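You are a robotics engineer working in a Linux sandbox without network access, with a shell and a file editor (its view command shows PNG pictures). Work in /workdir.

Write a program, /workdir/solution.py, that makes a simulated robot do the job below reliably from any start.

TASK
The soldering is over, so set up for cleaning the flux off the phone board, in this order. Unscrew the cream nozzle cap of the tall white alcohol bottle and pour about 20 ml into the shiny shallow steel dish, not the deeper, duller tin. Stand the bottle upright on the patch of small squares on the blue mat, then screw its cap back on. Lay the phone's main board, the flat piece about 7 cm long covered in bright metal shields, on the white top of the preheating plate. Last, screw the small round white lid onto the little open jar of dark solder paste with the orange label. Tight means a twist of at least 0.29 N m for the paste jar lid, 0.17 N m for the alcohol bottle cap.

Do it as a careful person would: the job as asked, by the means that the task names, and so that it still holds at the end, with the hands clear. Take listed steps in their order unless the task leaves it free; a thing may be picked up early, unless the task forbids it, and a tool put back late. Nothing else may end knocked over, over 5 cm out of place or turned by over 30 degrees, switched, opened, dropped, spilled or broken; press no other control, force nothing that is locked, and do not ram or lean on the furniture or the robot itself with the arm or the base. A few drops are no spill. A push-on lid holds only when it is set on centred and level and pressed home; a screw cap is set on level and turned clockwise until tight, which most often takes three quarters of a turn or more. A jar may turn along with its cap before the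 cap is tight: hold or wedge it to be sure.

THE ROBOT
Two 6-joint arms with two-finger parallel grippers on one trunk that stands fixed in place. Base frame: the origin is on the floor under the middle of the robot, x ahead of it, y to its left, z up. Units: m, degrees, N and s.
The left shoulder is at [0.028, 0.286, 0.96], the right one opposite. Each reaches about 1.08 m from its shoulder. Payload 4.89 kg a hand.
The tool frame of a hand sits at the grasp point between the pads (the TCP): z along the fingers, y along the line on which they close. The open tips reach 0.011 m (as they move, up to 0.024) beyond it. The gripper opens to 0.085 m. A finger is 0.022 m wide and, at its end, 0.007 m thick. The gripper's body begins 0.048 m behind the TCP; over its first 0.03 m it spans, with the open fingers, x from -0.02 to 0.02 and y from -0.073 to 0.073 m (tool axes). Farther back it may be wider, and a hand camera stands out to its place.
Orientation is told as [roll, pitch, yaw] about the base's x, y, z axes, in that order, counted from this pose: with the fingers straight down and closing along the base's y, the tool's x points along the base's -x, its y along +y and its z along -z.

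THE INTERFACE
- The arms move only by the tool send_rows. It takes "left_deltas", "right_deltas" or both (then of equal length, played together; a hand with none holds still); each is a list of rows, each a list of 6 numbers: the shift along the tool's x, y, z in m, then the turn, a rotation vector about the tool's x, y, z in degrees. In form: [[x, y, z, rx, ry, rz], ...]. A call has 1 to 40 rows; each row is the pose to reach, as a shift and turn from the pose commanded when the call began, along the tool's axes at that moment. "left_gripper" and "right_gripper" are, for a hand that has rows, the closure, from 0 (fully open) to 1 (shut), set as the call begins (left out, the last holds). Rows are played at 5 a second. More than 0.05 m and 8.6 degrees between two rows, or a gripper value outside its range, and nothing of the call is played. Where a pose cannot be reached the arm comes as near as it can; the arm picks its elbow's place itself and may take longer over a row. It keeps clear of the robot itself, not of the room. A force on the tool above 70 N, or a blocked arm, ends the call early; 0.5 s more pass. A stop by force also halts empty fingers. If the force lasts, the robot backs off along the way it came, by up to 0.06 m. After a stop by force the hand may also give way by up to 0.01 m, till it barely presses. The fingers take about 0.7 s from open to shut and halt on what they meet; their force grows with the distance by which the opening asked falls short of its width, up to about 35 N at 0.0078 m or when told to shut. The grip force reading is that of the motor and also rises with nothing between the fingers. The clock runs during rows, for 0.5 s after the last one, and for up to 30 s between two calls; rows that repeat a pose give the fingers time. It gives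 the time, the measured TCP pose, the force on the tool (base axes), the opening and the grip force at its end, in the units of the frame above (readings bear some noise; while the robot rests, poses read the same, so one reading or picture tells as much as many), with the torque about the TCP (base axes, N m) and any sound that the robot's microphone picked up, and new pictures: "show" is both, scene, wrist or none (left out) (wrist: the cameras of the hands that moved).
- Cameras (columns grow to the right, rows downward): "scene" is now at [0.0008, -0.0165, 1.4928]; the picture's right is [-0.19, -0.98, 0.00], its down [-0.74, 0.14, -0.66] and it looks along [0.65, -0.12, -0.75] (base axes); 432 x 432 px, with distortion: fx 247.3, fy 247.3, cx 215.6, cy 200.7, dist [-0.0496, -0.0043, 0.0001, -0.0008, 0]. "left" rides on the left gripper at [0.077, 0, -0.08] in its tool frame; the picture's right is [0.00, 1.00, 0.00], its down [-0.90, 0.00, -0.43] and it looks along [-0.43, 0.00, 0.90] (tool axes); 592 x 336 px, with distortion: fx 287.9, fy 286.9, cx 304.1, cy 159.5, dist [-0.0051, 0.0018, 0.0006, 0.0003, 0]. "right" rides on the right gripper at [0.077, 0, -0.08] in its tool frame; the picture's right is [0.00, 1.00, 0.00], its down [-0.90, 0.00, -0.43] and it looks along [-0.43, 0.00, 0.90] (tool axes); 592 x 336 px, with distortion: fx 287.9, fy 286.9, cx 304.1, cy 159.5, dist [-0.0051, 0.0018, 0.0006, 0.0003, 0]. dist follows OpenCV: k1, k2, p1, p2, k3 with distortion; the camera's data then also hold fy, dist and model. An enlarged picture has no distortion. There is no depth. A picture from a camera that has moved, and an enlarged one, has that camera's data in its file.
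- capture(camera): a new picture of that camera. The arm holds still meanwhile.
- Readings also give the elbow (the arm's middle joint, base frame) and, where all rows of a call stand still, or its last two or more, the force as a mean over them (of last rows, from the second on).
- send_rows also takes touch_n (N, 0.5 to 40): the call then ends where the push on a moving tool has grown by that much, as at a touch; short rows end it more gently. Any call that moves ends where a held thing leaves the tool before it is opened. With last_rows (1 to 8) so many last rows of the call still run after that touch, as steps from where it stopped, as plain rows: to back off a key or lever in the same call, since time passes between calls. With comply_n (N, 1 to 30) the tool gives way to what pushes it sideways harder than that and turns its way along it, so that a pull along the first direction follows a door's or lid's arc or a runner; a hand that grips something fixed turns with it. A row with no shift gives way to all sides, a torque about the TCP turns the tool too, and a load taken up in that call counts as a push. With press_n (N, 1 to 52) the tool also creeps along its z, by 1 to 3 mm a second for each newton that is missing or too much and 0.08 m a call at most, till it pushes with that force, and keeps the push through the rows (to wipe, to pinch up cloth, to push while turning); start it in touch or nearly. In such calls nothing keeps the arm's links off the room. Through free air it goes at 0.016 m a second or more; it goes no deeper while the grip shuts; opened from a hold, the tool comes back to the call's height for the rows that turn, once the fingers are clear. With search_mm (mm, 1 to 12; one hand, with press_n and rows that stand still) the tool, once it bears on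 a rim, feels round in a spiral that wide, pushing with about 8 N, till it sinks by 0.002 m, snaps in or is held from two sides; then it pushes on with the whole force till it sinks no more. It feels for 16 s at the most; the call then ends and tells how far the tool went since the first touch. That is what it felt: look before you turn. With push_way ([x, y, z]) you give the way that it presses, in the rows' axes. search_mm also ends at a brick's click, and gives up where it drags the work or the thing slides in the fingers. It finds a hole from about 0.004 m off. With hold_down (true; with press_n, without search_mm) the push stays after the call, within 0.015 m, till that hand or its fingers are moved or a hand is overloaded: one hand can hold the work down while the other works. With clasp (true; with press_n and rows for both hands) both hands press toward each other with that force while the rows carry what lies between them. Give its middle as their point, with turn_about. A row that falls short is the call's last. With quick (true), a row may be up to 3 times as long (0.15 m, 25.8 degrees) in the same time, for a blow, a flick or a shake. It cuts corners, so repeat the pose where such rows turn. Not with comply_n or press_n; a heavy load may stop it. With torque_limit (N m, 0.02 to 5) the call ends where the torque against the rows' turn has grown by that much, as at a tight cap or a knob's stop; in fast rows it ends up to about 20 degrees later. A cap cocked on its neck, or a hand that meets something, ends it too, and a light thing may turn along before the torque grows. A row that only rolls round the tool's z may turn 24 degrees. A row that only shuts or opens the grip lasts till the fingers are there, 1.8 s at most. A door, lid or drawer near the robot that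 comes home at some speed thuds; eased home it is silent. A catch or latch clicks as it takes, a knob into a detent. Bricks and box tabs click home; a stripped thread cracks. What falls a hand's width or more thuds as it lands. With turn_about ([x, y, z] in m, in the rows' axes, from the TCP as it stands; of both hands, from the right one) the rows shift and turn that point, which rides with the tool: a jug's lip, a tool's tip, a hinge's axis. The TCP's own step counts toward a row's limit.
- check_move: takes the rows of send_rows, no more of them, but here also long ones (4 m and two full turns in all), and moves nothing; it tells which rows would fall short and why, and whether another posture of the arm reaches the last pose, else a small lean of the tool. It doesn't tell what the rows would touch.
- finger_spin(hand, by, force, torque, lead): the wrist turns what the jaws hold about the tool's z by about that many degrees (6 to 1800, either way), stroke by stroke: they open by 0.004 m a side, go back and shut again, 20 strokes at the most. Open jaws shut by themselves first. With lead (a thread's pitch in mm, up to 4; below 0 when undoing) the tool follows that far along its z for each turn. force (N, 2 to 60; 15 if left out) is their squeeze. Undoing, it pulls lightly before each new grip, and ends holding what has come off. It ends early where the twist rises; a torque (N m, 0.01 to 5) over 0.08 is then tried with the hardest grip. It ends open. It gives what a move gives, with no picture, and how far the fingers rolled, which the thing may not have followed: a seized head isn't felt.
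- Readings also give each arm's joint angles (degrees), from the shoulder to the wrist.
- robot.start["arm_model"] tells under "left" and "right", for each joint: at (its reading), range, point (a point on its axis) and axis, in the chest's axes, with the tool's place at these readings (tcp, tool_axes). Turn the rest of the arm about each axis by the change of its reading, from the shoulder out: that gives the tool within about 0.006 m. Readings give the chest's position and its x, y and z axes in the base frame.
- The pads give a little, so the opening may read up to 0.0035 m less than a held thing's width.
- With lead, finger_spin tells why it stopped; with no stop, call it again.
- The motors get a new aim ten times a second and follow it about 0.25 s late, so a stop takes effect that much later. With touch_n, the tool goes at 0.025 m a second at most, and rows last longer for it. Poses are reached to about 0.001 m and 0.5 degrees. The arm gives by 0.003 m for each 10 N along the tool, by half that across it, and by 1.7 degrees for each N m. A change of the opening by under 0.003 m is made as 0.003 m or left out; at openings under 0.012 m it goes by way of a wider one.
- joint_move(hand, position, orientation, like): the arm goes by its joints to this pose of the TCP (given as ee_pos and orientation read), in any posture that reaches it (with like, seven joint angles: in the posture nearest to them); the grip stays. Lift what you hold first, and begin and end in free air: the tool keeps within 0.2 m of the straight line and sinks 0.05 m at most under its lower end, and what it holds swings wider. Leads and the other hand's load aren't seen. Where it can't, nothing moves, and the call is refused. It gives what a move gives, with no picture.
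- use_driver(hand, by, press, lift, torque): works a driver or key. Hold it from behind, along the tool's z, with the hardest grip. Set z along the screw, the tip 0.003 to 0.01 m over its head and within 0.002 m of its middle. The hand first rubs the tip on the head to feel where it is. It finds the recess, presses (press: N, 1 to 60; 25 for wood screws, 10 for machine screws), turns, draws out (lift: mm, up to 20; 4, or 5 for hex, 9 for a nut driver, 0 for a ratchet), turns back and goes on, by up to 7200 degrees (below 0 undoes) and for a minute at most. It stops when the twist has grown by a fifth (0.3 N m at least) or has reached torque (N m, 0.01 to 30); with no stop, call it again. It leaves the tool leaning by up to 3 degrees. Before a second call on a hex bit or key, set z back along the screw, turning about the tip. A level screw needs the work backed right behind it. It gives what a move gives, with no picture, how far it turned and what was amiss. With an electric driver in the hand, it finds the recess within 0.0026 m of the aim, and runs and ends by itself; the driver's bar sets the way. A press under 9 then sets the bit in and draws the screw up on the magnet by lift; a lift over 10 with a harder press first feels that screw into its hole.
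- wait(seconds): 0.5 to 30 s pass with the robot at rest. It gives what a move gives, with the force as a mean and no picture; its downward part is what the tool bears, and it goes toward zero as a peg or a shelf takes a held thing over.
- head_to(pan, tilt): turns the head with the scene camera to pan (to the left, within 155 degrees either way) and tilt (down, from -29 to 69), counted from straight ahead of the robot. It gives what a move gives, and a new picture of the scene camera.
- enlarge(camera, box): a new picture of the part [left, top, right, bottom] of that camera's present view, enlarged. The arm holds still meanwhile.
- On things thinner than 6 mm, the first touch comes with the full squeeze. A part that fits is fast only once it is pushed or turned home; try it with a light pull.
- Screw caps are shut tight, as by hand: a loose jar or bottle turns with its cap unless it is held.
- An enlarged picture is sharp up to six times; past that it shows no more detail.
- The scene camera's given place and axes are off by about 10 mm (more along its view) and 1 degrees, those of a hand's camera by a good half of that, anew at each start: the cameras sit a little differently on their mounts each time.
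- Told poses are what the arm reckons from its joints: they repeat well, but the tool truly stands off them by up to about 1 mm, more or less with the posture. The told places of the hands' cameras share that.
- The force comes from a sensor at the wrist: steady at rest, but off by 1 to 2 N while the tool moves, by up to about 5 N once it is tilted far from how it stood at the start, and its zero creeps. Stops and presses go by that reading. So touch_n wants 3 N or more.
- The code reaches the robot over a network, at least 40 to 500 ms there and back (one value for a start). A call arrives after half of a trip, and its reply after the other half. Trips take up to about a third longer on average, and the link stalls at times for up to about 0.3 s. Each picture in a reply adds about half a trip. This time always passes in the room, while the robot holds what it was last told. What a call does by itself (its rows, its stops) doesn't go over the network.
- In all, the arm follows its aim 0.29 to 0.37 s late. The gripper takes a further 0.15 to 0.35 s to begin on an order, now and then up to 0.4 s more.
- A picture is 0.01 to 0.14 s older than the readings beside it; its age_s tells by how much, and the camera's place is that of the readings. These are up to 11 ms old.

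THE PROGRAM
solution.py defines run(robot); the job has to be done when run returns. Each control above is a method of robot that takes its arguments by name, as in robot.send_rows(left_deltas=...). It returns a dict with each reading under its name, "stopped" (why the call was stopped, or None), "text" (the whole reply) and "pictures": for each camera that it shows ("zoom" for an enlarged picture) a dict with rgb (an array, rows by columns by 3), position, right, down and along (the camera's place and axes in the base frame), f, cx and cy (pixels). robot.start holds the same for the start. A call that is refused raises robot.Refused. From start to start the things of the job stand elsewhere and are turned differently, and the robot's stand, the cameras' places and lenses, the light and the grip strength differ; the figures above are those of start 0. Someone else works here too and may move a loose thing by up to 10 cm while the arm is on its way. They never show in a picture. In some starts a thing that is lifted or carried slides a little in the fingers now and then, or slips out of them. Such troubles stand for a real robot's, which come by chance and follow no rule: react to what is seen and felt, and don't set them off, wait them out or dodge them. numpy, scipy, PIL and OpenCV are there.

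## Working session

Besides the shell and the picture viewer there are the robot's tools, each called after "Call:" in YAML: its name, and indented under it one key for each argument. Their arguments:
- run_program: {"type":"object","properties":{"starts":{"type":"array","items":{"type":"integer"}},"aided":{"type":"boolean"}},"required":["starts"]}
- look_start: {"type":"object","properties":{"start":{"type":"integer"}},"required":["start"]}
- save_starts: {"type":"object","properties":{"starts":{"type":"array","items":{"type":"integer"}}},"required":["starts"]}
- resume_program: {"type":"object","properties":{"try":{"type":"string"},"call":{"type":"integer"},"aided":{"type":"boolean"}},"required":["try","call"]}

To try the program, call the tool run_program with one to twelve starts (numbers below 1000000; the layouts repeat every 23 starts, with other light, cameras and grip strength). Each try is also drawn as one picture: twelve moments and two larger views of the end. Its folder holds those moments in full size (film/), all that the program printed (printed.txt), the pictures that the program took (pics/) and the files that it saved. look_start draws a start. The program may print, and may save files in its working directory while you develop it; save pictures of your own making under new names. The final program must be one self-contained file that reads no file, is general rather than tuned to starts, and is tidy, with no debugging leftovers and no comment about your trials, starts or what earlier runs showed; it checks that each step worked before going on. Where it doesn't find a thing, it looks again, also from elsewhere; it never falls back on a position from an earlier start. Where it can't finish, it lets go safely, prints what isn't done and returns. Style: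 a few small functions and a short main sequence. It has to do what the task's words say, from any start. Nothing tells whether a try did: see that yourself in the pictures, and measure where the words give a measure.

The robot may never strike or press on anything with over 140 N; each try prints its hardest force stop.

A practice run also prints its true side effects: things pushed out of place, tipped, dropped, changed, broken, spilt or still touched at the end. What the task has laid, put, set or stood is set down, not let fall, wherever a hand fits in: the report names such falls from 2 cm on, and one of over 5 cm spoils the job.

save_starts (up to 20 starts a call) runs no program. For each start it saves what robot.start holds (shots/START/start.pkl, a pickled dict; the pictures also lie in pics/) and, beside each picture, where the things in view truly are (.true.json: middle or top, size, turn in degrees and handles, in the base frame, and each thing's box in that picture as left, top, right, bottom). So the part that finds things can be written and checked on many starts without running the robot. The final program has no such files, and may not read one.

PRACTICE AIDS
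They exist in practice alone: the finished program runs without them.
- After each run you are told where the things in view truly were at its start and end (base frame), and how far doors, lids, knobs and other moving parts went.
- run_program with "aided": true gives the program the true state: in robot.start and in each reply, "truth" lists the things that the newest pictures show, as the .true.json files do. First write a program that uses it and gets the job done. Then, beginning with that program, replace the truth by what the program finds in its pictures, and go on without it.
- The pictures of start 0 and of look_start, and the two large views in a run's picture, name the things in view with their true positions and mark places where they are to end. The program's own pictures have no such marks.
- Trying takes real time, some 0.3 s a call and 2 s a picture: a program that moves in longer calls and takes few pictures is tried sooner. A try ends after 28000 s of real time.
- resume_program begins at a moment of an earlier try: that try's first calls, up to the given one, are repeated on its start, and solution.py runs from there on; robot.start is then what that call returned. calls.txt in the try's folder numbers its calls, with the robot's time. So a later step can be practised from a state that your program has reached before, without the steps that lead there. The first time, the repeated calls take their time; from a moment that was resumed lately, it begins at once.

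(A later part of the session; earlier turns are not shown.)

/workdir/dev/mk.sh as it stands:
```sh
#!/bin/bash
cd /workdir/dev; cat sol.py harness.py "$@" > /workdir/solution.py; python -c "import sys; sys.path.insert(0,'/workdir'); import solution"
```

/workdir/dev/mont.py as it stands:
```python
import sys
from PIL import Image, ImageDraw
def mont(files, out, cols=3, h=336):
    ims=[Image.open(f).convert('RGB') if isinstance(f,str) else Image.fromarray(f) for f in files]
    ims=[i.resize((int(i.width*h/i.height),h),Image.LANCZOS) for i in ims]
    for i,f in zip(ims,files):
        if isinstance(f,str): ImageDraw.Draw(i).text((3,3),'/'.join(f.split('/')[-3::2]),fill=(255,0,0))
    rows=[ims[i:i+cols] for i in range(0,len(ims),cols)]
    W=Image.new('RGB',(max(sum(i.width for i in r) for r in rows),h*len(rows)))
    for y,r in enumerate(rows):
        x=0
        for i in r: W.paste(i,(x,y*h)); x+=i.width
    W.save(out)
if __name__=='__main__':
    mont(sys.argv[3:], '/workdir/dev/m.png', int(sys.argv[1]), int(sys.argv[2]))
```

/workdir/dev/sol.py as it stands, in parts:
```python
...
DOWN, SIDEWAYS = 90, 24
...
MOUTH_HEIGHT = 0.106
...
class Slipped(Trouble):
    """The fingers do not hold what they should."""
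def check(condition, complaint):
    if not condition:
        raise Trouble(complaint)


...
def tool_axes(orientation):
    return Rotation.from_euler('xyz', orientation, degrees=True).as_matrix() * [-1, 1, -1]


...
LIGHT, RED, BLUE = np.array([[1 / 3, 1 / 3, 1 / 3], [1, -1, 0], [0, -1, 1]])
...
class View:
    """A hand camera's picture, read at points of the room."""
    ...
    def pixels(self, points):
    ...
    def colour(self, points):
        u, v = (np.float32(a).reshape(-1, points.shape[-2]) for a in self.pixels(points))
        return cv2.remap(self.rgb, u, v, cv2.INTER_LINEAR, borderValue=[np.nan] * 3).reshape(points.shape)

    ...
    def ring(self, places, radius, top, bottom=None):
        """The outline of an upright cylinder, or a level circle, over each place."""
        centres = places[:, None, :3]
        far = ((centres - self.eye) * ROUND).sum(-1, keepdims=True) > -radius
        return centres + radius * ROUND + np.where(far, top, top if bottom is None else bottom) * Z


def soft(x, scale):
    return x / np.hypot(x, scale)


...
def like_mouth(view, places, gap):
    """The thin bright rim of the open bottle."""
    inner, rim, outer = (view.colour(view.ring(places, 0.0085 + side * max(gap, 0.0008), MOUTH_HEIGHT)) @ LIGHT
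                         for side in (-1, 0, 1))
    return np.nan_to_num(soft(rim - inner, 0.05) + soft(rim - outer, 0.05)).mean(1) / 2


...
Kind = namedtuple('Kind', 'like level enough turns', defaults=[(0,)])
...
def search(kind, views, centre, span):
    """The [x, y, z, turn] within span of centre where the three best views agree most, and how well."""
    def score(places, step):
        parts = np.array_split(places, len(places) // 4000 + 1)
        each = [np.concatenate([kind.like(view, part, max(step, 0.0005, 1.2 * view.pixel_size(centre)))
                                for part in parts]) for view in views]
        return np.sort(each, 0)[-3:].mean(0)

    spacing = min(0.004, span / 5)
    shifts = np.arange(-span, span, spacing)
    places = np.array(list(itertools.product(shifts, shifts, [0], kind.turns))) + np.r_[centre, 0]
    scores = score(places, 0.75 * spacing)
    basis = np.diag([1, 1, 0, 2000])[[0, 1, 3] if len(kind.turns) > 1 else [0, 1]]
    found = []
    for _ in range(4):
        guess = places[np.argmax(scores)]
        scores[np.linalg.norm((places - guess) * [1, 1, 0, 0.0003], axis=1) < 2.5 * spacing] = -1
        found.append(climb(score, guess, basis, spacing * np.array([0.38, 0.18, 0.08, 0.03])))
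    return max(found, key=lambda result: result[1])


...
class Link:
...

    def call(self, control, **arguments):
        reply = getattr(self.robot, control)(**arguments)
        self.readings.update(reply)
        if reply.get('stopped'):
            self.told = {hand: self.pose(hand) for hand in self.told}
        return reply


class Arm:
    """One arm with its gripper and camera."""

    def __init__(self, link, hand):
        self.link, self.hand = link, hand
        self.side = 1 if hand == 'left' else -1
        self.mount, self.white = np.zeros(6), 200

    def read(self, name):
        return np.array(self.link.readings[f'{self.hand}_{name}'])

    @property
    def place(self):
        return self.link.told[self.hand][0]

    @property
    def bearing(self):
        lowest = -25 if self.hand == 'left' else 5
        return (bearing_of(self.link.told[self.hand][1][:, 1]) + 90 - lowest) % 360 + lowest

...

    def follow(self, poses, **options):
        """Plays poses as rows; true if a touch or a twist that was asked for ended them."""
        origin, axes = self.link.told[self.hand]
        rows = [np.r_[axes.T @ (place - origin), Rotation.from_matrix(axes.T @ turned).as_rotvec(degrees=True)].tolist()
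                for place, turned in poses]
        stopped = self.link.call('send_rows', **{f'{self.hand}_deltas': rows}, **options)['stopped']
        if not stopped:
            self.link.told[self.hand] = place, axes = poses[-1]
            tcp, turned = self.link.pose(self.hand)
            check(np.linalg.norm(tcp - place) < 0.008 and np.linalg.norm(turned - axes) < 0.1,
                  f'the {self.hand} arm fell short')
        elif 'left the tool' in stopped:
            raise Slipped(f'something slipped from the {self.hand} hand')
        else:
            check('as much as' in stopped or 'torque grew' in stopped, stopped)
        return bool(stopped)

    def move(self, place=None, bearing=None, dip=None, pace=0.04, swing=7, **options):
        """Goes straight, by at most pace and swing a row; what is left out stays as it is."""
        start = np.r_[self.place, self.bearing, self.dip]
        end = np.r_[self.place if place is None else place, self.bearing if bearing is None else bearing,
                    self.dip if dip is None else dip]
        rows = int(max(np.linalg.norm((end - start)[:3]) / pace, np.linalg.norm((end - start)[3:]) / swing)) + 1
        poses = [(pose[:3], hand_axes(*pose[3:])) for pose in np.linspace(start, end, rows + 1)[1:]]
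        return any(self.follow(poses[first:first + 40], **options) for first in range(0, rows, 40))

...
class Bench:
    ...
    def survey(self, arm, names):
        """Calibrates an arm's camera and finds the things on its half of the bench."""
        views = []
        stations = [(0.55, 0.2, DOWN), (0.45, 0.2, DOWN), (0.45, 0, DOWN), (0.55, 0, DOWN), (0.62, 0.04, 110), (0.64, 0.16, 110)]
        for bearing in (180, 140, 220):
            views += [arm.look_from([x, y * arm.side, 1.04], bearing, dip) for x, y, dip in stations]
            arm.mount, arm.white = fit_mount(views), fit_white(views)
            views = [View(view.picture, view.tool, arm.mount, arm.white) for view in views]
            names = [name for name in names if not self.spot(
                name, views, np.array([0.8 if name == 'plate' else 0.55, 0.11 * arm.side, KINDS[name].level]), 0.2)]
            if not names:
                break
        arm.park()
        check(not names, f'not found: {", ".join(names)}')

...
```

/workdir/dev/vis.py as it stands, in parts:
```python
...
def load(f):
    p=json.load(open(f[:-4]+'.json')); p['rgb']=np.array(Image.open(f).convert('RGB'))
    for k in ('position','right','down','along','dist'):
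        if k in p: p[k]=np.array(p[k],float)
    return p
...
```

```bash
cd /workdir/dev; cat > L.py <<'E'
import pickle, glob, re, sys, numpy as np, json, cv2
from PIL import Image
from mont import mont
import sol
from sol import *
np.set_printoptions(precision=1, suppress=True, linewidth=220)
NAME=dict(patch='mat screw grid',lid='paste jar lid',jar='solder paste jar',bottle='alcohol bottle',mouth='alcohol bottle',dish='steel dipping dish',board='phone main board',plate='preheating plate top',cap='alcohol bottle cap')
class Run:
    def __init__(s,d):
        s.d=d.rstrip('/'); s.id=s.d.split('/')[-1]; s.L=pickle.load(open(s.d+'/log.pkl','rb')); s.calls={e['n']:e for e in s.L if e['kind']=='call'}
        T={}; R={}
        for e in s.L:
            if e['kind']=='call':
                e['fresh']={t['name']:t for t in e.get('truth') or []}; T={**T,**e['fresh']}; R={**R,**{k:v for k,v in e.items() if k.startswith(('left_','right_')) or k=='t'}}
            e['T']=T; e['R']=R
        s.cal={}
        for e in s.L:
            if e['kind']=='mount': h=s.calls[e['n']]['args'].get('camera'); m=e['value']
            if e['kind']=='white': s.cal[h]=m,e['value']
    def pic(s,n):
        f=glob.glob(f'{s.d}/pics/{n:03d}_*.png')[0]; p=json.load(open(f[:-4]+'.json')); p['rgb']=np.array(Image.open(f).convert('RGB')); p['file']=f; return p
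    def pose(s,n,h): R=s.calls[n]['R']; return np.array(R[h+'_ee_pos']),tool_axes(R[h+'_orientation'])
    def view(s,n): h=s.calls[n]['args']['camera']; return View(s.pic(n),s.pose(n,h),*s.cal[h])
    def of(s,kind,where='',name=None): return [e for e in s.L if e['kind']==kind and where in ' '.join(e.get('where',[])) and name in (None,e.get('name'))]
def tc(e,n):
    t=e['T'].get(NAME.get(n,n)); return np.full(3,np.nan) if t is None else np.array(t.get('centre',t.get('top')))
def runs(*pats): return [Run(d) for p in pats for d in sorted(glob.glob(f'/workdir/runs/{p}' if 'start' in p else f'/workdir/runs/{p}_*'),key=lambda d:(d.split('_')[0],int(d.split('start')[1]))) if glob.glob(d+'/log.pkl')]
def over(v,*P,k=2,box=None,g=.8):
    im=cv2.resize(np.uint8((v.picture['rgb']/255.)**g*255),None,fx=k,fy=k,interpolation=cv2.INTER_CUBIC)
    for Q,c in zip(P,[(255,0,0),(0,255,0),(255,255,0)]):
        for u,w in zip(*v.pixels(Q.reshape(-1,3))): cv2.circle(im,(int(u*k+k/2),int(w*k+k/2)),1,c,-1)
    return im if box is None else im[box[1]*k:box[3]*k,box[0]*k:box[2]*k]
def line(e):
    if e['kind']=='search': return f"{e['n']} ? {e['name']} span {e['span']} err {(e['found'][:2]-tc(e,e['name'])[:2])*1000} turn {e['found'][3]:.0f} score {e['score']:.2f} cpu {e['cpu']:.1f}"
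    if e['kind']!='call': return f"{e['n']} {e['kind']} {e['value']*1000 if e['kind'] in('mount','level') else e['value']}"
    a=e['args']; h='left' if 'left_deltas' in a else 'right' if 'right_deltas' in a else a.get('camera',a.get('hand','left')); R=e['R']
    o={k:round(v,2) for k,v in a.items() if isinstance(v,(int,float))}
    return f"{e['n']} t{R['t']:.0f} {e['where'][0]} {e['where'][-1].split(':')[0]} {h[0]} {np.array(R[h+'_ee_pos'])*1000} {np.array(R[h+'_orientation'])} F{np.array(R[h+'_force'])} Tz {R[h+'_torque'][2]} w{R[h+'_grip_width']*1000:.1f}/{R[h+'_finger_force']} {o or ''} {(e.get('stopped') or '')[:22]}"
if __name__=='__main__':
    for r in runs(sys.argv[1]):
        print(r.id)
        if sys.argv[2]=='s':
            for e in r.L:
                if e['kind'] not in('call','exc'): print(line(e))
        else:
            a,b=map(int,sys.argv[2:4])
            if a<0: a,b=len(r.calls)+a,9999
            for e in r.L:
                if a<=e['n']<=b and e['kind']!='exc':
                    print(line(e))
                    for n in sys.argv[4:]:
                        t=e.get('fresh',{}).get(NAME[n])
                        if t and e['name']!='send_rows': print('      ',n,np.array(t['centre'])*1000,t.get('yaw'),t.get('tilt'))
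E
python L.py 018 s; python L.py 018_start0 42 83 bottle
```

```text
018_start0
20 mount [-1.8  0.8  2.8  0.6  0.  -0.8]
20 white [211. 211. 212.]
20 ? patch span 0.2 err [3.  0.5] turn 0 score 0.76 cpu 0.4
20 ? lid span 0.2 err [1.9 0. ] turn 0 score 0.76 cpu 0.5
20 ? jar span 0.2 err [1.6 0. ] turn 0 score 0.87 cpu 0.6
39 mount [-1.2 -1.5  0.7 -2.8  0.   3.7]
39 white [191.1 185.  186.1]
39 ? bottle span 0.2 err [ 1.3 -1. ] turn 0 score 0.76 cpu 0.5
39 ? dish span 0.2 err [ 0.6 -1.7] turn 0 score 0.82 cpu 0.7
39 ? board span 0.2 err [-0.5  0.8] turn 338 score 0.69 cpu 9.8
39 ? plate span 0.2 err [ 0.  -1.2] turn 0 score 0.68 cpu 0.6
44 ? bottle span 0.012 err [0.5 0.9] turn 0 score 0.67 cpu 0.0
46 ? bottle span 0.008 err [0.4 1.8] turn 0 score 0.77 cpu 0.0
48 ? bottle span 0.008 err [0.6 1.1] turn 0 score 0.72 cpu 0.0
54 ? bottle span 0.012 err [-0.6 -0.5] turn 0 score 0.80 cpu 0.0
56 ? bottle span 0.008 err [-0.  -0.4] turn 0 score 0.74 cpu 0.0
58 ? bottle span 0.008 err [ 0.3 -0.5] turn 0 score 0.58 cpu 0.0
83 ? mouth span 0.006 err [0.2 0.8] turn 0 score 0.21 cpu 0.0
018_start1
20 mount [-9.4 -6.5  3.2  0.4  0.  -0.5]
20 white [203.1 200.  194.7]
20 ? patch span 0.2 err [4.4 1.2] turn 0 score 0.75 cpu 0.4
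20 ? lid span 0.2 err [3.3 0.5] turn 0 score 0.75 cpu 0.5
20 ? jar span 0.2 err [3.4 0.5] turn 0 score 0.57 cpu 0.6
39 mount [  9.5   0.9 -15.9   4.    0.   -5.4]
39 white [187.4 185.  184. ]
39 ? bottle span 0.2 err [-0.3 -0.2] turn 0 score 0.78 cpu 0.5
39 ? dish span 0.2 err [-0.9 -0.6] turn 0 score 0.87 cpu 0.7
39 ? board span 0.2 err [-1.9 -3.1] turn 215 score 0.59 cpu 10.1
39 ? plate span 0.2 err [-2.6 -0.1] turn 0 score 0.62 cpu 0.6
44 ? bottle span 0.012 err [0.1 1.1] turn 0 score 0.73 cpu 0.0
46 ? bottle span 0.008 err [0.8 1.3] turn 0 score 0.76 cpu 0.0
48 ? bottle span 0.008 err [0.6 0. ] turn 0 score 0.72 cpu 0.0
54 ? bottle span 0.012 err [-1.2  0.6] turn 0 score 0.77 cpu 0.0
56 ? bottle span 0.008 err [-0.6  0.3] turn 0 score 0.74 cpu 0.0
58 ? bottle span 0.008 err [-0.2  0.6] turn 0 score 0.60 cpu 0.0
83 ? mouth span 0.006 err [1.2 2.1] turn 0 score 0.35 cpu 0.0
018_start2
20 mount [ 3.6  2.3 -2.2  2.3  0.  -3.1]
20 white [215.7 211.  204.2]
20 ? patch span 0.2 err [3.4 1.3] turn 0 score 0.78 cpu 0.4
20 ? lid span 0.2 err [1.7 0.2] turn 0 score 0.78 cpu 0.5
20 ? jar span 0.2 err [ 1.5 -0. ] turn 0 score 0.57 cpu 0.6
39 mount [-2.6 -3.6 10.9  3.6  0.  -4.9]
39 white [204.  202.  199.3]
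39 ? bottle span 0.2 err [ 1.6 -2.3] turn 0 score 0.50 cpu 0.5
39 ? dish span 0.2 err [ 1.  -3.1] turn 0 score 0.68 cpu 0.8
39 ? board span 0.2 err [-0.2 -4.8] turn 172 score 0.75 cpu 9.6
39 ? plate span 0.2 err [ 1.9 -4.1] turn 0 score 0.58 cpu 0.6
57 mount [-2.6 -3.7 10.9  3.5  0.  -4.6]
57 white [203.  201.  198.4]
57 ? bottle span 0.2 err [ 0. -2.] turn 0 score 0.74 cpu 1.1
62 ? bottle span 0.012 err [-1.   1.5] turn 0 score 0.80 cpu 0.0
64 ? bottle span 0.008 err [0.4 1.3] turn 0 score 0.75 cpu 0.0
66 ? bottle span 0.008 err [1.4 1.4] turn 0 score 0.74 cpu 0.0
72 ? bottle span 0.012 err [-1.2 -0.1] turn 0 score 0.80 cpu 0.0
74 ? bottle span 0.008 err [-0.8 -0.1] turn 0 score 0.72 cpu 0.0
76 ? bottle span 0.008 err [-0.2 -0.1] turn 0 score 0.60 cpu 0.0
101 ? mouth span 0.006 err [2.1 2.6] turn 0 score 0.34 cpu 0.0
018_start3
20 mount [-4.4 -2.2  2.9  1.   0.  -1.3]
20 white [202.6 193.  185.8]
20 ? patch span 0.2 err [0.6 2.8] turn 0 score 0.62 cpu 0.4
20 ? lid span 0.2 err [-1.   2.3] turn 0 score 0.75 cpu 0.5
20 ? jar span 0.2 err [0.4 1.4] turn 0 score 0.55 cpu 0.6
39 mount [-1.5 -3.7 -6.   3.9  0.  -5.2]
39 white [183.2 174.  169.7]
39 ? bottle span 0.2 err [ 3.1 -0.4] turn 0 score 0.70 cpu 0.5
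39 ? dish span 0.2 err [ 2.4 -0.3] turn 0 score 0.75 cpu 0.7
39 ? board span 0.2 err [ 4.1 -2.6] turn 124 score 0.82 cpu 9.3
39 ? plate span 0.2 err [ 3.4 -2.3] turn 0 score 0.67 cpu 0.6
44 ? bottle span 0.012 err [-0.6 -1.1] turn 0 score 0.71 cpu 0.0
46 ? bottle span 0.008 err [0. 0.] turn 0 score 0.76 cpu 0.0
48 ? bottle span 0.008 err [0.4 1. ] turn 0 score 0.73 cpu 0.0
54 ? bottle span 0.012 err [ 0.5 -0.5] turn 0 score 0.78 cpu 0.0
56 ? bottle span 0.008 err [ 0.2 -0.3] turn 0 score 0.73 cpu 0.0
58 ? bottle span 0.008 err [ 0.1 -0.2] turn 0 score 0.65 cpu 0.0
83 ? mouth span 0.006 err [1.1 2.2] turn 0 score 0.35 cpu 0.0
018_start0
42 t66 open_bottle:510 move r [ 431.2 -206.6 1039.8] [  -0.1   65.9 -112.4] F[-1.2  0.   0.3] Tz -0.18 w65.2/0.0  
43 t68 open_bottle:510 move r [ 431.7 -206.2  920. ] [   0.    66.  -112.3] F[-1.5 -0.2  1.5] Tz -0.21 w65.2/0.2  
44 t68 open_bottle:510 look r [ 431.7 -206.2  920. ] [   0.    66.  -112.3] F[-1.5 -0.2  1.5] Tz -0.21 w65.2/0.2  
       bottle [ 468. -113.  803.] 81.0 0
44 ? bottle span 0.012 err [0.5 0.9] turn 0 score 0.67 cpu 0.0
45 t73 open_bottle:510 move r [ 442.1 -177.   840.3] [   0.2   65.8 -111.6] F[-0.9 -0.4  0.9] Tz -0.15 w65.2/0.1 {'touch_n': 10} 
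46 t73 open_bottle:510 look r [ 442.1 -177.   840.3] [   0.2   65.8 -111.6] F[-0.9 -0.4  0.9] Tz -0.15 w65.2/0.1  
       bottle [ 468. -113.  803.] 81.0 0
46 ? bottle span 0.008 err [0.4 1.8] turn 0 score 0.77 cpu 0.0
47 t77 open_bottle:510 move r [ 465.  -118.8  805.9] [   0.1   65.8 -111.7] F[-1.2 -0.4  1.1] Tz -0.18 w65.2/0.1 {'touch_n': 10} 
48 t77 open_bottle:510 look r [ 465.  -118.8  805.9] [   0.1   65.8 -111.7] F[-1.2 -0.4  1.1] Tz -0.18 w65.2/0.1  
       bottle [ 468. -113.  803.] 81.0 0
48 ? bottle span 0.008 err [0.6 1.1] turn 0 score 0.72 cpu 0.0
49 t79 open_bottle:510 move r [ 466.  -119.1  805.9] [   0.1   65.9 -111.7] F[-1.1 -0.4  1.6] Tz -0.17 w65.2/0.0  
50 t80 open_bottle:512 grip r [ 466.  -119.1  806. ] [   0.1   65.9 -111.7] F[-0.7 -0.3  2. ] Tz -0.11 w38.8/34.8 {'right_gripper': 0.69} 
51 t82 open_bottle:513 grip l [ 519.7  379.8 1039.7] [0.  0.  0.1] F[ 0.  -0.2 -0.4] Tz 0.0 w36.4/0.0 {'left_gripper': 0.57} 
52 t88 open_bottle:514 move l [ 468.6 -111.8 1040.3] [  -0.2    0.1 -156.9] F[-0.1  0.  -0.4] Tz -0.01 w36.4/0.0  
53 t90 open_bottle:514 move l [ 468.9 -112.   970.7] [  -0.1    0.  -156.9] F[ 0.5 -0.1  0.4] Tz -0.01 w36.4/0.0  
54 t90 open_bottle:514 look l [ 468.9 -112.   970.7] [  -0.1    0.  -156.9] F[ 0.5 -0.1  0.4] Tz -0.01 w36.4/0.0  
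       bottle [ 468. -113.  803.] 81.0 0
54 ? bottle span 0.012 err [-0.6 -0.5] turn 0 score 0.80 cpu 0.0
55 t93 open_bottle:514 move l [ 467.5 -113.6  915.3] [  -0.1    0.  -156.9] F[-0.3  0.   0.5] Tz 0.02 w36.4/0.1 {'touch_n': 10} 
56 t93 open_bottle:514 look l [ 467.5 -113.6  915.3] [  -0.1    0.  -156.9] F[-0.3  0.   0.5] Tz 0.02 w36.4/0.1  
       bottle [ 468. -113.  803.] 81.0 0
56 ? bottle span 0.008 err [-0.  -0.4] turn 0 score 0.74 cpu 0.0
57 t96 open_bottle:514 move l [ 467.6 -113.7  870.4] [  -0.1    0.  -156.9] F[ 0.  -0.3  0. ] Tz 0.01 w36.4/0.1 {'touch_n': 10} 
58 t96 open_bottle:514 look l [ 467.6 -113.7  870.4] [  -0.1    0.  -156.9] F[ 0.  -0.3  0. ] Tz 0.01 w36.4/0.1  
       bottle [ 468. -113.  803.] 81.0 0
58 ? bottle span 0.008 err [ 0.3 -0.5] turn 0 score 0.58 cpu 0.0
59 t98 open_bottle:514 move l [ 468.5 -113.8  870.4] [  -0.1    0.  -156.9] F[ 0.2 -0.4  0.1] Tz 0.01 w36.4/0.1  
60 t99 open_bottle:515 grip l [ 468.4 -113.6  870.4] [  -0.2    0.  -156.9] F[-0.3  0.9  0.7] Tz 0.02 w24.4/34.6 {'left_gripper': 0.85} 
61 t103 open_bottle:515 move l [ 468.7 -113.3  871.4] [ -0.2   0.  -67.1] F[0.  0.4 1.1] Tz -0.02 w24.4/35.2  
62 t105 open_bottle:515 move l [ 468.7 -113.4  872. ] [ -0.2   0.  -67. ] F[-0.5  0.1 -0.9] Tz -0.02 w24.4/34.7 {'touch_n': 4} stopped in row 6 (left
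63 t106 open_bottle:515 move l [ 468.1 -113.1  871.9] [  0.1  -0.2 -67. ] F[1.5 0.  1.2] Tz -0.01 w24.4/34.8  
64 t108 open_bottle:515 grip l [ 467.8 -114.1  870.7] [  0.1  -0.2 -67. ] F[0.1 0.  0.3] Tz 0.0 w33.6/0.0 {'left_gripper': 0.61} 
65 t111 open_bottle:515 move l [ 468.1 -113.9  870.8] [   0.2    0.  -156.8] F[0.  0.  0.3] Tz 0.0 w33.6/0.1  
66 t113 open_bottle:515 grip l [ 467.9 -113.6  870.9] [   0.1    0.  -156.8] F[-0.6  1.   0.5] Tz 0.0 w24.4/34.8 {'left_gripper': 0.85} 
67 t117 open_bottle:515 move l [ 468.  -113.4  871.9] [  0.2  -0.1 -66.9] F[ 2.5 -0.5 -0.1] Tz -0.03 w24.4/35.0  
68 t119 open_bottle:515 move l [ 468.4 -113.7  872.9] [  0.1  -0.1 -67. ] F[ 0.4  0.  -1. ] Tz -0.02 w24.4/35.2 {'touch_n': 4} stopped in row 6 (left
69 t120 open_bottle:515 move l [ 468.1 -113.6  872.4] [  0.2  -0.1 -67. ] F[1.2 0.1 1.8] Tz -0.02 w24.4/35.2  
70 t122 open_bottle:515 grip l [ 467.4 -113.3  871.4] [  0.2  -0.1 -67. ] F[-0.1  0.  -0.7] Tz 0.0 w33.6/0.0 {'left_gripper': 0.61} 
71 t125 open_bottle:515 move l [ 467.6 -113.4  871.7] [   0.1   -0.1 -156.8] F[ 0.5 -0.3  0.4] Tz 0.0 w33.6/0.0  
72 t127 open_bottle:515 grip l [ 467.6 -113.3  871.7] [   0.1   -0.1 -156.8] F[0.4 0.4 0.1] Tz 0.01 w24.4/35.3 {'left_gripper': 0.85} 
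73 t131 open_bottle:515 move l [ 467.8 -113.5  872.7] [  0.2  -0.3 -67. ] F[ 1.9 -0.1  1.1] Tz -0.02 w24.4/34.8  
74 t133 open_bottle:515 move l [ 467.9 -113.5  873.7] [  0.2  -0.2 -67. ] F[ 0.4 -0.1 -0.4] Tz 0.0 w24.4/34.3 {'touch_n': 4} stopped in row 5 (left
75 t134 open_bottle:515 move l [ 468.1 -113.4  873.1] [  0.   -0.1 -66.6] F[-0.3  0.   2.1] Tz 0.0 w24.4/35.2  
76 t136 open_bottle:515 grip l [ 468.1 -113.5  872. ] [  0.1  -0.1 -66.7] F[-0.3 -0.1  0.2] Tz 0.01 w33.2/0.1 {'left_gripper': 0.61} 
77 t139 open_bottle:515 move l [ 468.3 -113.5  872. ] [   0.    -0.1 -156.6] F[-0.3 -0.1 -0.1] Tz 0.01 w33.6/0.0  
78 t141 open_bottle:515 grip l [ 468.  -113.1  872.1] [  -0.2   -0.2 -156.6] F[-1.6  2.3  0.1] Tz -0.01 w24.4/34.5 {'left_gripper': 0.85} 
79 t145 open_bottle:515 move l [ 467.9 -112.7  872.3] [ -0.2   0.  -66.7] F[-1.1  0.7 -0.1] Tz 0.0 w24.4/35.5  
80 t148 open_bottle:515 move l [ 468.4 -113.3  880.1] [ -0.2   0.  -66.7] F[ 0.   0.3 -0.3] Tz 0.01 w24.4/34.7 {'touch_n': 4} 
81 t149 open_bottle:515 move l [ 468.2 -113.2  949.8] [ -0.2   0.  -66.7] F[-0.3  0.1 -0.5] Tz -0.01 w24.4/34.9  
82 t151 open_bottle:516 move l [512.4  -1.8 970.1] [ -0.3   0.  -66.7] F[-0.2  0.1  0. ] Tz -0.01 w24.4/34.8  
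83 t151 open_bottle:517 look r [ 465.1 -118.4  808.5] [   0.6   65.9 -111.1] F[-1.8  0.2  1.1] Tz -0.3 w38.8/34.8  
       bottle [ 468. -112.  805.] 81.0 0
83 ? mouth span 0.006 err [0.2 0.8] turn 0 score 0.21 cpu 0.0
```

```bash
cd /workdir/dev; cat > t6.py <<'E'
from L import *
ims=[]
for r in runs('018'):
    e=r.of('search',name='mouth')[0]; v=r.view(e['n']); B=tc(e,'bottle'); B[2]-=.053
    ims.append(over(v,v.ring(B[None],.0085,.106),k=5,box=(240,90,360,210),g=1.5))
    ims.append(over(v,k=5,box=(240,90,360,210),g=1.5))
mont(ims[::2]+ims[1::2],'m.png',4,400)
E
python t6.py
```

```text
Traceback (most recent call last):
  File "/workdir/dev/t6.py", line 4, in <module>
    e=r.of('search',name='mouth')[0]; v=r.view(e['n']); B=tc(e,'bottle'); B[2]-=.053
                                        ~~~~~~^^^^^^^^
  File "/workdir/dev/L.py", line 23, in view
    def view(s,n): h=s.calls[n]['args']['camera']; return View(s.pic(n),s.pose(n,h),*s.cal[h])
                                                               ~~~~~^^^
  File "/workdir/dev/L.py", line 21, in pic
    f=glob.glob(f'{s.d}/pics/{n:03d}_*.png')[0]; p=json.load(open(f[:-4]+'.json')); p['rgb']=np.array(Image.open(f).convert('RGB')); p['file']=f; return p
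      ~~~~~~~~~~~~~~~~~~~~~~~~~~~~~~~~~~~~~~^^^
IndexError: list index out of range
```

View /workdir/dev/m.png

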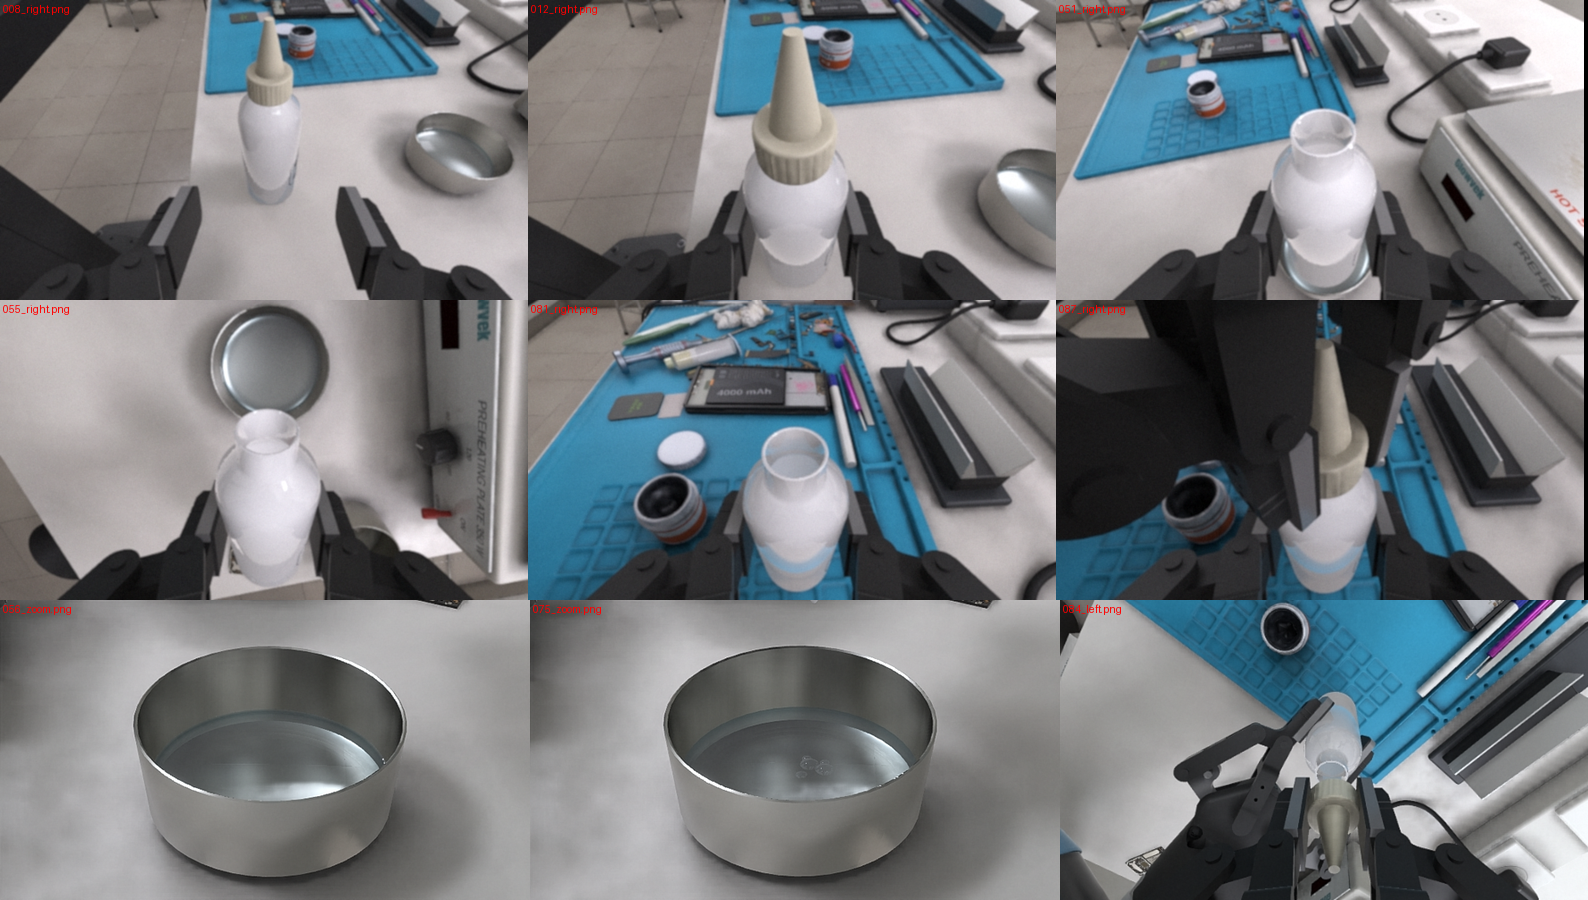

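```bash
cd /workdir/dev; ls ../runs/018_start0/pics | grep png | tr '\n' ' '; grep -c . ../runs/018_start0/calls.txt; grep capture ../runs/018_start0/calls.txt | cut -d' ' -f1 | tr '\n' ' '
```

```text
000_left.png 000_right.png 000_scene.png 006_left.png 009_left.png 013_left.png 016_left.png 020_left.png 023_left.png 028_right.png 032_right.png 035_right.png 039_right.png 042_right.png 046_right.png 053_right.png 056_right.png 058_right.png 066_left.png 068_left.png 071_left.png 103_right.png 83
5 8 11 14 17 20 24 27 30 33 36 39 44 46 48 54 56 58 83 
```

```bash
cd /workdir/dev; python - <<'E'
s=open('L.py').read()
s=s.replace("f=glob.glob(f'{s.d}/pics/{n:03d}_*.png')[0];","f=sorted(glob.glob(f'{s.d}/pics/*.png'),key=lambda f:int(f.split('/')[-1].split('_')[0]))[3+[k for k,e in s.calls.items() if e['name'] in('capture','enlarge')].index(n)];")
open('L.py','w').write(s)
E
python t6.py
```

```text
(no output)
```

View /workdir/dev/m.png

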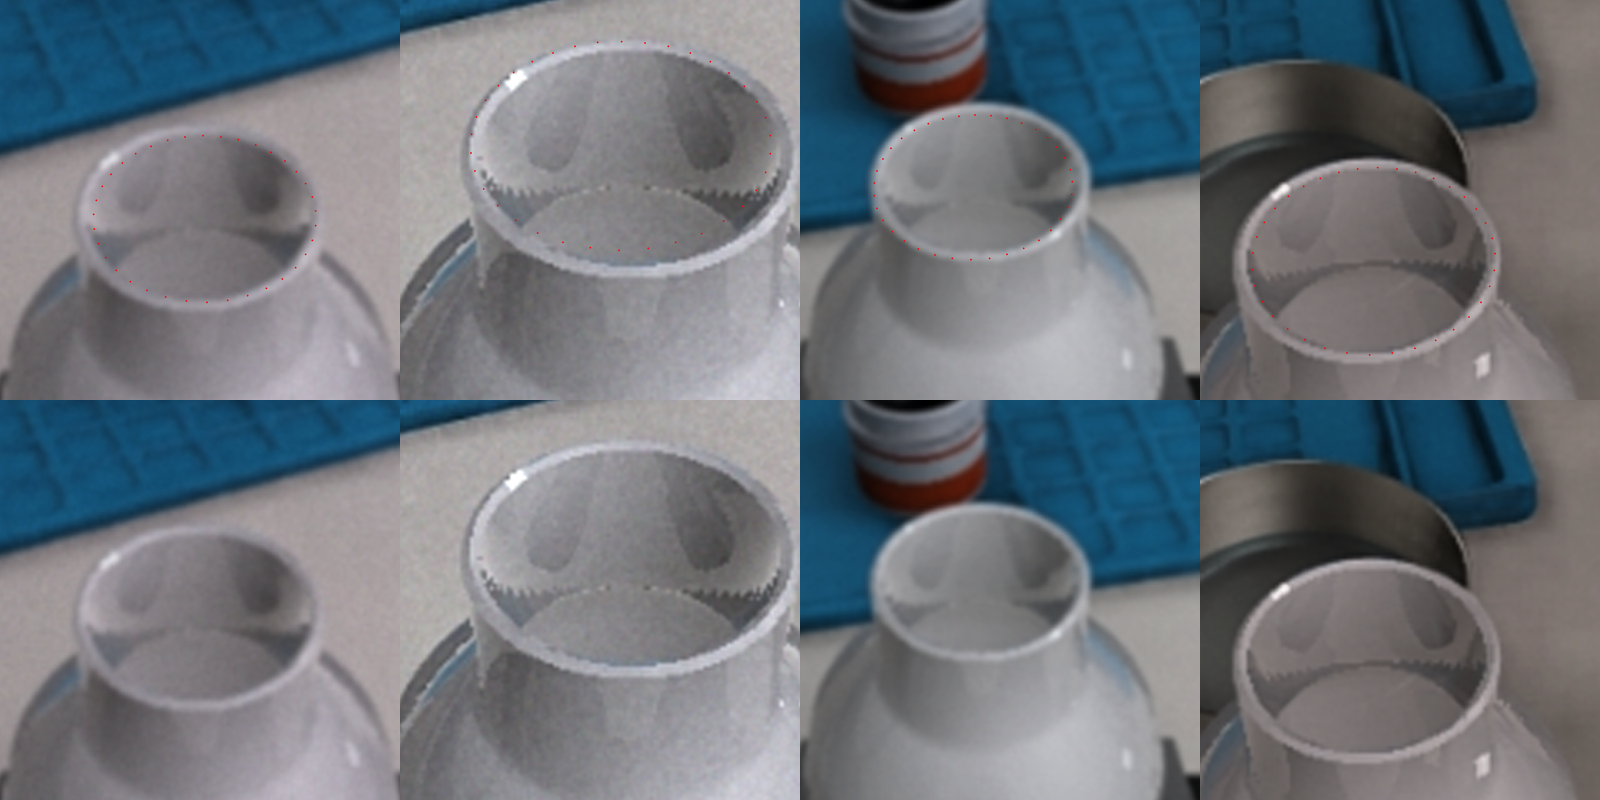

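```bash
cd /workdir/dev; cat > t6.py <<'E'
from L import *
for r in runs('018'):
    e=r.of('search',name='mouth')[0]; v=r.view(e['n']); B=tc(e,'bottle'); B[2]-=.053
    for rad in (.0088,.009,.0092,.0094,.0096):
        def like(view, places, gap):
            inner, rim, outer = (view.colour(view.ring(places, rad + side * max(gap, 0.001), MOUTH_HEIGHT)) @ LIGHT for side in (-1, 0, 1))
            return np.nan_to_num(soft(rim - inner, 0.05) + soft(rim - outer, 0.05)).mean(1) / 2
        p,s=search(Kind(like,0,0),[v],B,.006); print(f'{s:.2f}',(p[:2]-B[:2])*1000,end=' | ')
    print()
E
python t6.py
```

```text
0.54 [-0.1  0.2] | 0.63 [0.  0.3] | 0.66 [0.2 0.3] | 0.61 [0.2 0.4] | 0.46 [0.4 0.6] | 
0.66 [ 0.5 -1.1] | 0.73 [ 0.6 -1.1] | 0.74 [ 0.8 -1.1] | 0.65 [ 0.8 -1. ] | 0.37 [ 1.2 -0.9] | 
0.86 [1.  0.2] | 0.80 [0.9 0.3] | 0.55 [0.8 0.2] | 0.34 [0.5 0.9] | 0.27 [ 0.1 -0.7] | 
0.95 [-0.4  0. ] | 0.94 [-0.3  0. ] | 0.77 [-0.3 -0. ] | 0.38 [-0.5  0.5] | 0.30 [-0.9 -1. ] | 
```

```bash
cd /workdir/dev; cat > ed.py <<'E'
def sub(*pairs, f='/workdir/dev/sol.py'):
    s=open(f).read()
    for a,b in zip(pairs[::2],pairs[1::2]):
        assert s.count(a)==1,(s.count(a),a); s=s.replace(a,b)
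    open(f,'w').write(s)
def between(a,b,new,f='/workdir/dev/sol.py'):
    s=open(f).read(); assert s.count(a)==1,(s.count(a),a); i=s.index(a); j=s.index(b,i+1) if b else len(s); open(f,'w').write(s[:i]+new+s[j:])
E
python - <<'E'
from ed import *
sub("0.0085 + side * max(gap, 0.0008)","0.009 + side * max(gap, 0.001)",
"np.sort(each, 0)[-3:]","np.sort(each, 0)[-2:]","the three best","the two best",
"stations = [(0.55, 0.2, DOWN), (0.45, 0.2, DOWN), (0.45, 0, DOWN), (0.55, 0, DOWN), (0.62, 0.04, 110), (0.64, 0.16, 110)]",
"stations = [(0.5, 0.2, 90), (0.52, 0.18, 70), (0.5, 0.02, 70), (0.52, 0, 90), (0.62, 0.04, 110), (0.64, 0.16, 110)]")
between("    def call(self, control","class Arm",'''    def call(self, control, **arguments):
        reply = getattr(self.robot, control)(**arguments)
        self.readings.update(reply)
        return reply

    def play(self, hand, poses, **options):
        """Plays poses as rows; true if a touch or a twist that was asked for ended them."""
        origin, axes = self.told[hand]
        rows = [np.r_[axes.T @ (place - origin), Rotation.from_matrix(axes.T @ turned).as_rotvec(degrees=True)].tolist()
                for place, turned in poses]
        stopped = self.call('send_rows', **{f'{hand}_deltas': rows}, **options)['stopped']
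        if not stopped:
            self.told[hand] = poses[-1]
            shift, turn = (np.linalg.norm(told - read) for told, read in zip(poses[-1], self.pose(hand)))
            check(shift < 0.008 and turn < 0.1, f'the {hand} arm fell short')
            return False
        # A stop leaves both hands wherever their loads have bent them to, so the idle one is sent back.
        idle = 'left' if hand == 'right' else 'right'
        kept, self.told = self.told[idle], {hand: self.pose(hand), idle: self.pose(idle)}
        if 'left the tool' in stopped:
            raise Slipped(stopped)
        check('as much as' in stopped or 'torque grew' in stopped, stopped)
        self.play(idle, [kept])
        return True


''')
between("    def follow(self, poses","    def move(",'''    def follow(self, poses, **options):
        return self.link.play(self.hand, poses, **options)

''')
E
./mk.sh
```

```text
(no output)
```

Call:
run_program:
  starts: [0,1,4]
  aided: true

```text
start 0: the program ran to its end; ended at 372 s after 204 calls; force stops 0; side effects: main board is still touched; picture: runs/019_start0/film.png
truly, at the start (base frame, m): alcohol bottle middle [0.468, -0.113, 0.803], turned 81.0 degrees; steel dipping dish middle [0.625, -0.109, 0.764], turned -157.0 degrees; mat screw grid top [0.549, 0.074, 0.753], turned -90.0 degrees; phone main board middle [0.57, -0.258, 0.751], turned -22.0 degrees; preheating plate top top [0.805, -0.16, 0.829], turned -90.0 degrees; solder paste jar middle [0.532, 0.082, 0.768], turned -82.0 degrees; scrap shield middle [0.655, -0.274, 0.755], turned 0.0 degrees; scrap tin middle [0.655, -0.26, 0.768], turned -90.0 degrees; phone battery middle [0.567, 0.22, 0.76], turned -91.0 degrees; opened phone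 middle [0.579, 0.218, 0.757], turned -91.0 degrees; paste jar lid middle [0.52, 0.14, 0.757], turned -90.0 degrees; marker pen middle [0.653, 0.172, 0.757], turned -1.0 degrees; scrap shield middle [0.643, -0.253, 0.755], turned -120.0 degrees; marker pen cap middle [0.653, 0.222, 0.757], turned -1.0 degrees; scrap shield middle [0.667, -0.253, 0.755], turned 120.0 degrees; purple screwdriver middle [0.671, 0.203, 0.757], turned 2.0 degrees
truly, at the end (base frame, m): alcohol bottle middle [0.61, 0.053, 0.806], turned 94.0 degrees; steel dipping dish middle [0.625, -0.109, 0.764], turned -157.0 degrees; mat screw grid top [0.549, 0.074, 0.753], turned -90.0 degrees; phone main board middle [0.569, -0.259, 0.751], turned -21.0 degrees; preheating plate top top [0.805, -0.16, 0.829], turned -90.0 degrees; solder paste jar middle [0.532, 0.082, 0.768], turned -82.0 degrees; scrap tin middle [0.655, -0.26, 0.768], turned -90.0 degrees; scrap shield middle [0.667, -0.253, 0.755], turned 120.0 degrees; plate temperature dial middle [0.72, -0.184, 0.779], turned to 0.0 degrees (shut 0.0, open 270.0); preheating plate middle [0.804, -0.16, 0.789], turned -90.0 degrees; focus knob middle [0.611, 0.624, 0.965], turned to -0.2 degrees (shut -300.0, open 300.0); crumpled tissue middle [0.55, 0.39, 0.76]; toothbrush middle [0.475, 0.367, 0.758], turned 129.0 degrees; flux syringe middle [0.512, 0.278, 0.762], turned 118.0 degrees; charging board middle [0.577, 0.314, 0.754], turned -90.0 degrees; grey screwdriver middle [0.478, 0.293, 0.761], turned 125.0 degrees
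truly, parts that move: focus knob turns from -300 (shut) to 300 (open) degrees: -0.2 at the start, -0.2 to -0.2 on the way, -0.2 at the end; preheating plate switch turns from 0 (shut) to 44 (open) degrees: -0 at the start, -0 to -0 on the way, -0 at the end; tweezers arm turns from 0 (shut) to 3 (open) degrees: -0 at the start, -0 to -0 on the way, -0 at the end; plate temperature dial turns from 0 (shut) to 270 (open) degrees: 0 at the start, 0 to 0 on the way, 0 at the end
EXC Slipped('stopped in row 1 (right hand): the held thing left the tool; the commanded pose is now the measured one') ['lay_board:623', 'grasp:380', 'grip:370', 'follow:338', 'play:300']

start 1: the program ran to its end; ended at 468 s after 290 calls; force stops 0; side effects: paste jar was pushed out of place; paste jar/cap is still touched; picture: runs/019_start1/film.png
truly, at the start (base frame, m): alcohol bottle middle [0.499, -0.096, 0.803], turned 145.0 degrees; steel dipping dish middle [0.618, -0.066, 0.764], turned 57.0 degrees; mat screw grid top [0.549, 0.124, 0.753], turned -90.0 degrees; phone main board middle [0.548, -0.175, 0.751], turned -141.0 degrees; preheating plate top top [0.805, -0.11, 0.829], turned -90.0 degrees; solder paste jar middle [0.427, 0.158, 0.769], turned 32.0 degrees; alcohol bottle cap middle [0.499, -0.096, 0.865], turned 145.0 degrees; phone battery middle [0.567, 0.27, 0.76], turned -91.0 degrees; opened phone middle [0.579, 0.268, 0.757], turned -91.0 degrees; marker pen middle [0.653, 0.222, 0.757], turned -1.0 degrees; marker pen cap middle [0.653, 0.272, 0.757], turned -1.0 degrees; purple screwdriver middle [0.671, 0.253, 0.757], turned 2.0 degrees; tweezers arm middle [0.677, 0.261, 0.757], turned to -0.0 degrees (shut 0.0, open 3.0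); vibration motor middle [0.631, 0.307, 0.754], turned -90.0 degrees; tweezers middle [0.677, 0.268, 0.754], turned -177.0 degrees; paste jar lid middle [0.52, 0.19, 0.757], turned -90.0 degrees
truly, at the end (base frame, m): alcohol bottle middle [0.594, 0.107, 0.806], turned 167.0 degrees; steel dipping dish middle [0.618, -0.066, 0.764], turned 57.0 degrees; mat screw grid top [0.549, 0.124, 0.753], turned -90.0 degrees; phone main board middle [0.805, -0.112, 0.83], turned -91.0 degrees; preheating plate top top [0.805, -0.11, 0.829], turned -90.0 degrees; solder paste jar middle [0.425, 0.161, 0.807], turned -50.0 degrees; paste jar lid middle [0.425, 0.161, 0.82], turned -32.0 degrees; stencil case middle [0.462, 0.25, 0.754], turned -90.0 degrees; plastic pry pick middle [0.495, 0.25, 0.753], turned -90.0 degrees; alcohol bottle cap middle [0.594, 0.107, 0.868], turned -105.0 degrees; flux syringe cap middle [0.479, 0.31, 0.762], turned 118.0 degrees; earpiece speaker middle [0.504, 0.298, 0.754], turned -89.0 degrees; grey screwdriver middle [0.479, 0.343, 0.761], turned 125.0 degrees; phone battery middle [0.567, 0.27, 0.76], turned -91.0 degrees; opened phone middle [0.579, 0.268, 0.757], turned -91.0 degrees; flux syringe middle [0.512, 0.328, 0.762], turned 118.0 degrees
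truly, parts that move: tweezers arm turns from 0 (shut) to 3 (open) degrees: -0 at the start, -0 to -0 on the way, -0 at the end; plate temperature dial turns from 0 (shut) to 270 (open) degrees: 0 at the start, 0 to 0 on the way, 0 at the end; preheating plate switch turns from 0 (shut) to 44 (open) degrees: -0 at the start, -0 to -0 on the way, -0 at the end; focus knob turns from -300 (shut) to 300 (open) degrees: -0.2 at the start, -0.2 to -0.2 on the way, -0.2 at the end
EXC Trouble('the right arm fell short') ['close_jar:670', 'park:367', 'move:347', '<genexpr>:347', 'follow:338', 'play:294', 'check:33']

start 4: the program ran to its end; ended at 593 s after 296 calls; force stops 0; side effects: none; picture: runs/019_start4/film.png
truly, at the start (base frame, m): alcohol bottle middle [0.618, -0.045, 0.803], turned -49.0 degrees; steel dipping dish middle [0.518, -0.038, 0.764], turned -166.0 degrees; mat screw grid top [0.599, 0.124, 0.753], turned -90.0 degrees; phone main board middle [0.607, -0.112, 0.751], turned -17.0 degrees; preheating plate top top [0.855, -0.11, 0.829], turned -90.0 degrees; solder paste jar middle [0.662, 0.127, 0.768], turned 52.0 degrees; phone battery middle [0.617, 0.27, 0.76], turned -91.0 degrees; opened phone middle [0.629, 0.268, 0.757], turned -91.0 degrees; paste jar lid middle [0.57, 0.19, 0.757], turned -90.0 degrees; marker pen middle [0.703, 0.222, 0.757], turned -1.0 degrees; marker pen cap middle [0.703, 0.272, 0.757], turned -1.0 degrees; flux syringe middle [0.562, 0.328, 0.762], turned 118.0 degrees; plastic pry pick middle [0.545, 0.25, 0.753], turned -90.0 degrees; vibration motor middle [0.681, 0.307, 0.754], turned -90.0 degrees; earpiece speaker middle [0.554, 0.298, 0.754], turned -89.0 degrees; flux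 syringe cap middle [0.529, 0.31, 0.762], turned 118.0 degrees
truly, at the end (base frame, m): alcohol bottle middle [0.536, 0.102, 0.806], turned -36.0 degrees; steel dipping dish middle [0.518, -0.038, 0.764], turned -166.0 degrees; mat screw grid top [0.599, 0.124, 0.753], turned -90.0 degrees; phone main board middle [0.856, -0.112, 0.83], turned -90.0 degrees; preheating plate top top [0.855, -0.11, 0.829], turned -90.0 degrees; solder paste jar middle [0.665, 0.128, 0.768], turned -26.0 degrees; grey screwdriver middle [0.529, 0.343, 0.761], turned 125.0 degrees; toothbrush middle [0.525, 0.417, 0.758], turned 129.0 degrees; flux syringe middle [0.562, 0.328, 0.762], turned 118.0 degrees; crumpled tissue middle [0.6, 0.44, 0.76]; flex cable middle [0.633, 0.339, 0.755], turned -90.0 degrees; stencil case middle [0.512, 0.25, 0.754], turned -90.0 degrees; plastic pry pick middle [0.545, 0.25, 0.753], turned -90.0 degrees; phone battery middle [0.617, 0.27, 0.76], turned -91.0 degrees; opened phone middle [0.629, 0.268, 0.757], turned -91.0 degrees; alcohol bottle cap middle [0.536, 0.102, 0.868], turned 52.0 degrees
truly, parts that move: plate temperature dial turns from 0 (shut) to 270 (open) degrees: 0 at the start, 0 to 0 on the way, 0 at the end; tweezers arm turns from 0 (shut) to 3 (open) degrees: -0 at the start, -0 to -0 on the way, -0 at the end; preheating plate switch turns from 0 (shut) to 44 (open) degrees: -0 at the start, -0 to -0 on the way, -0 at the end
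```

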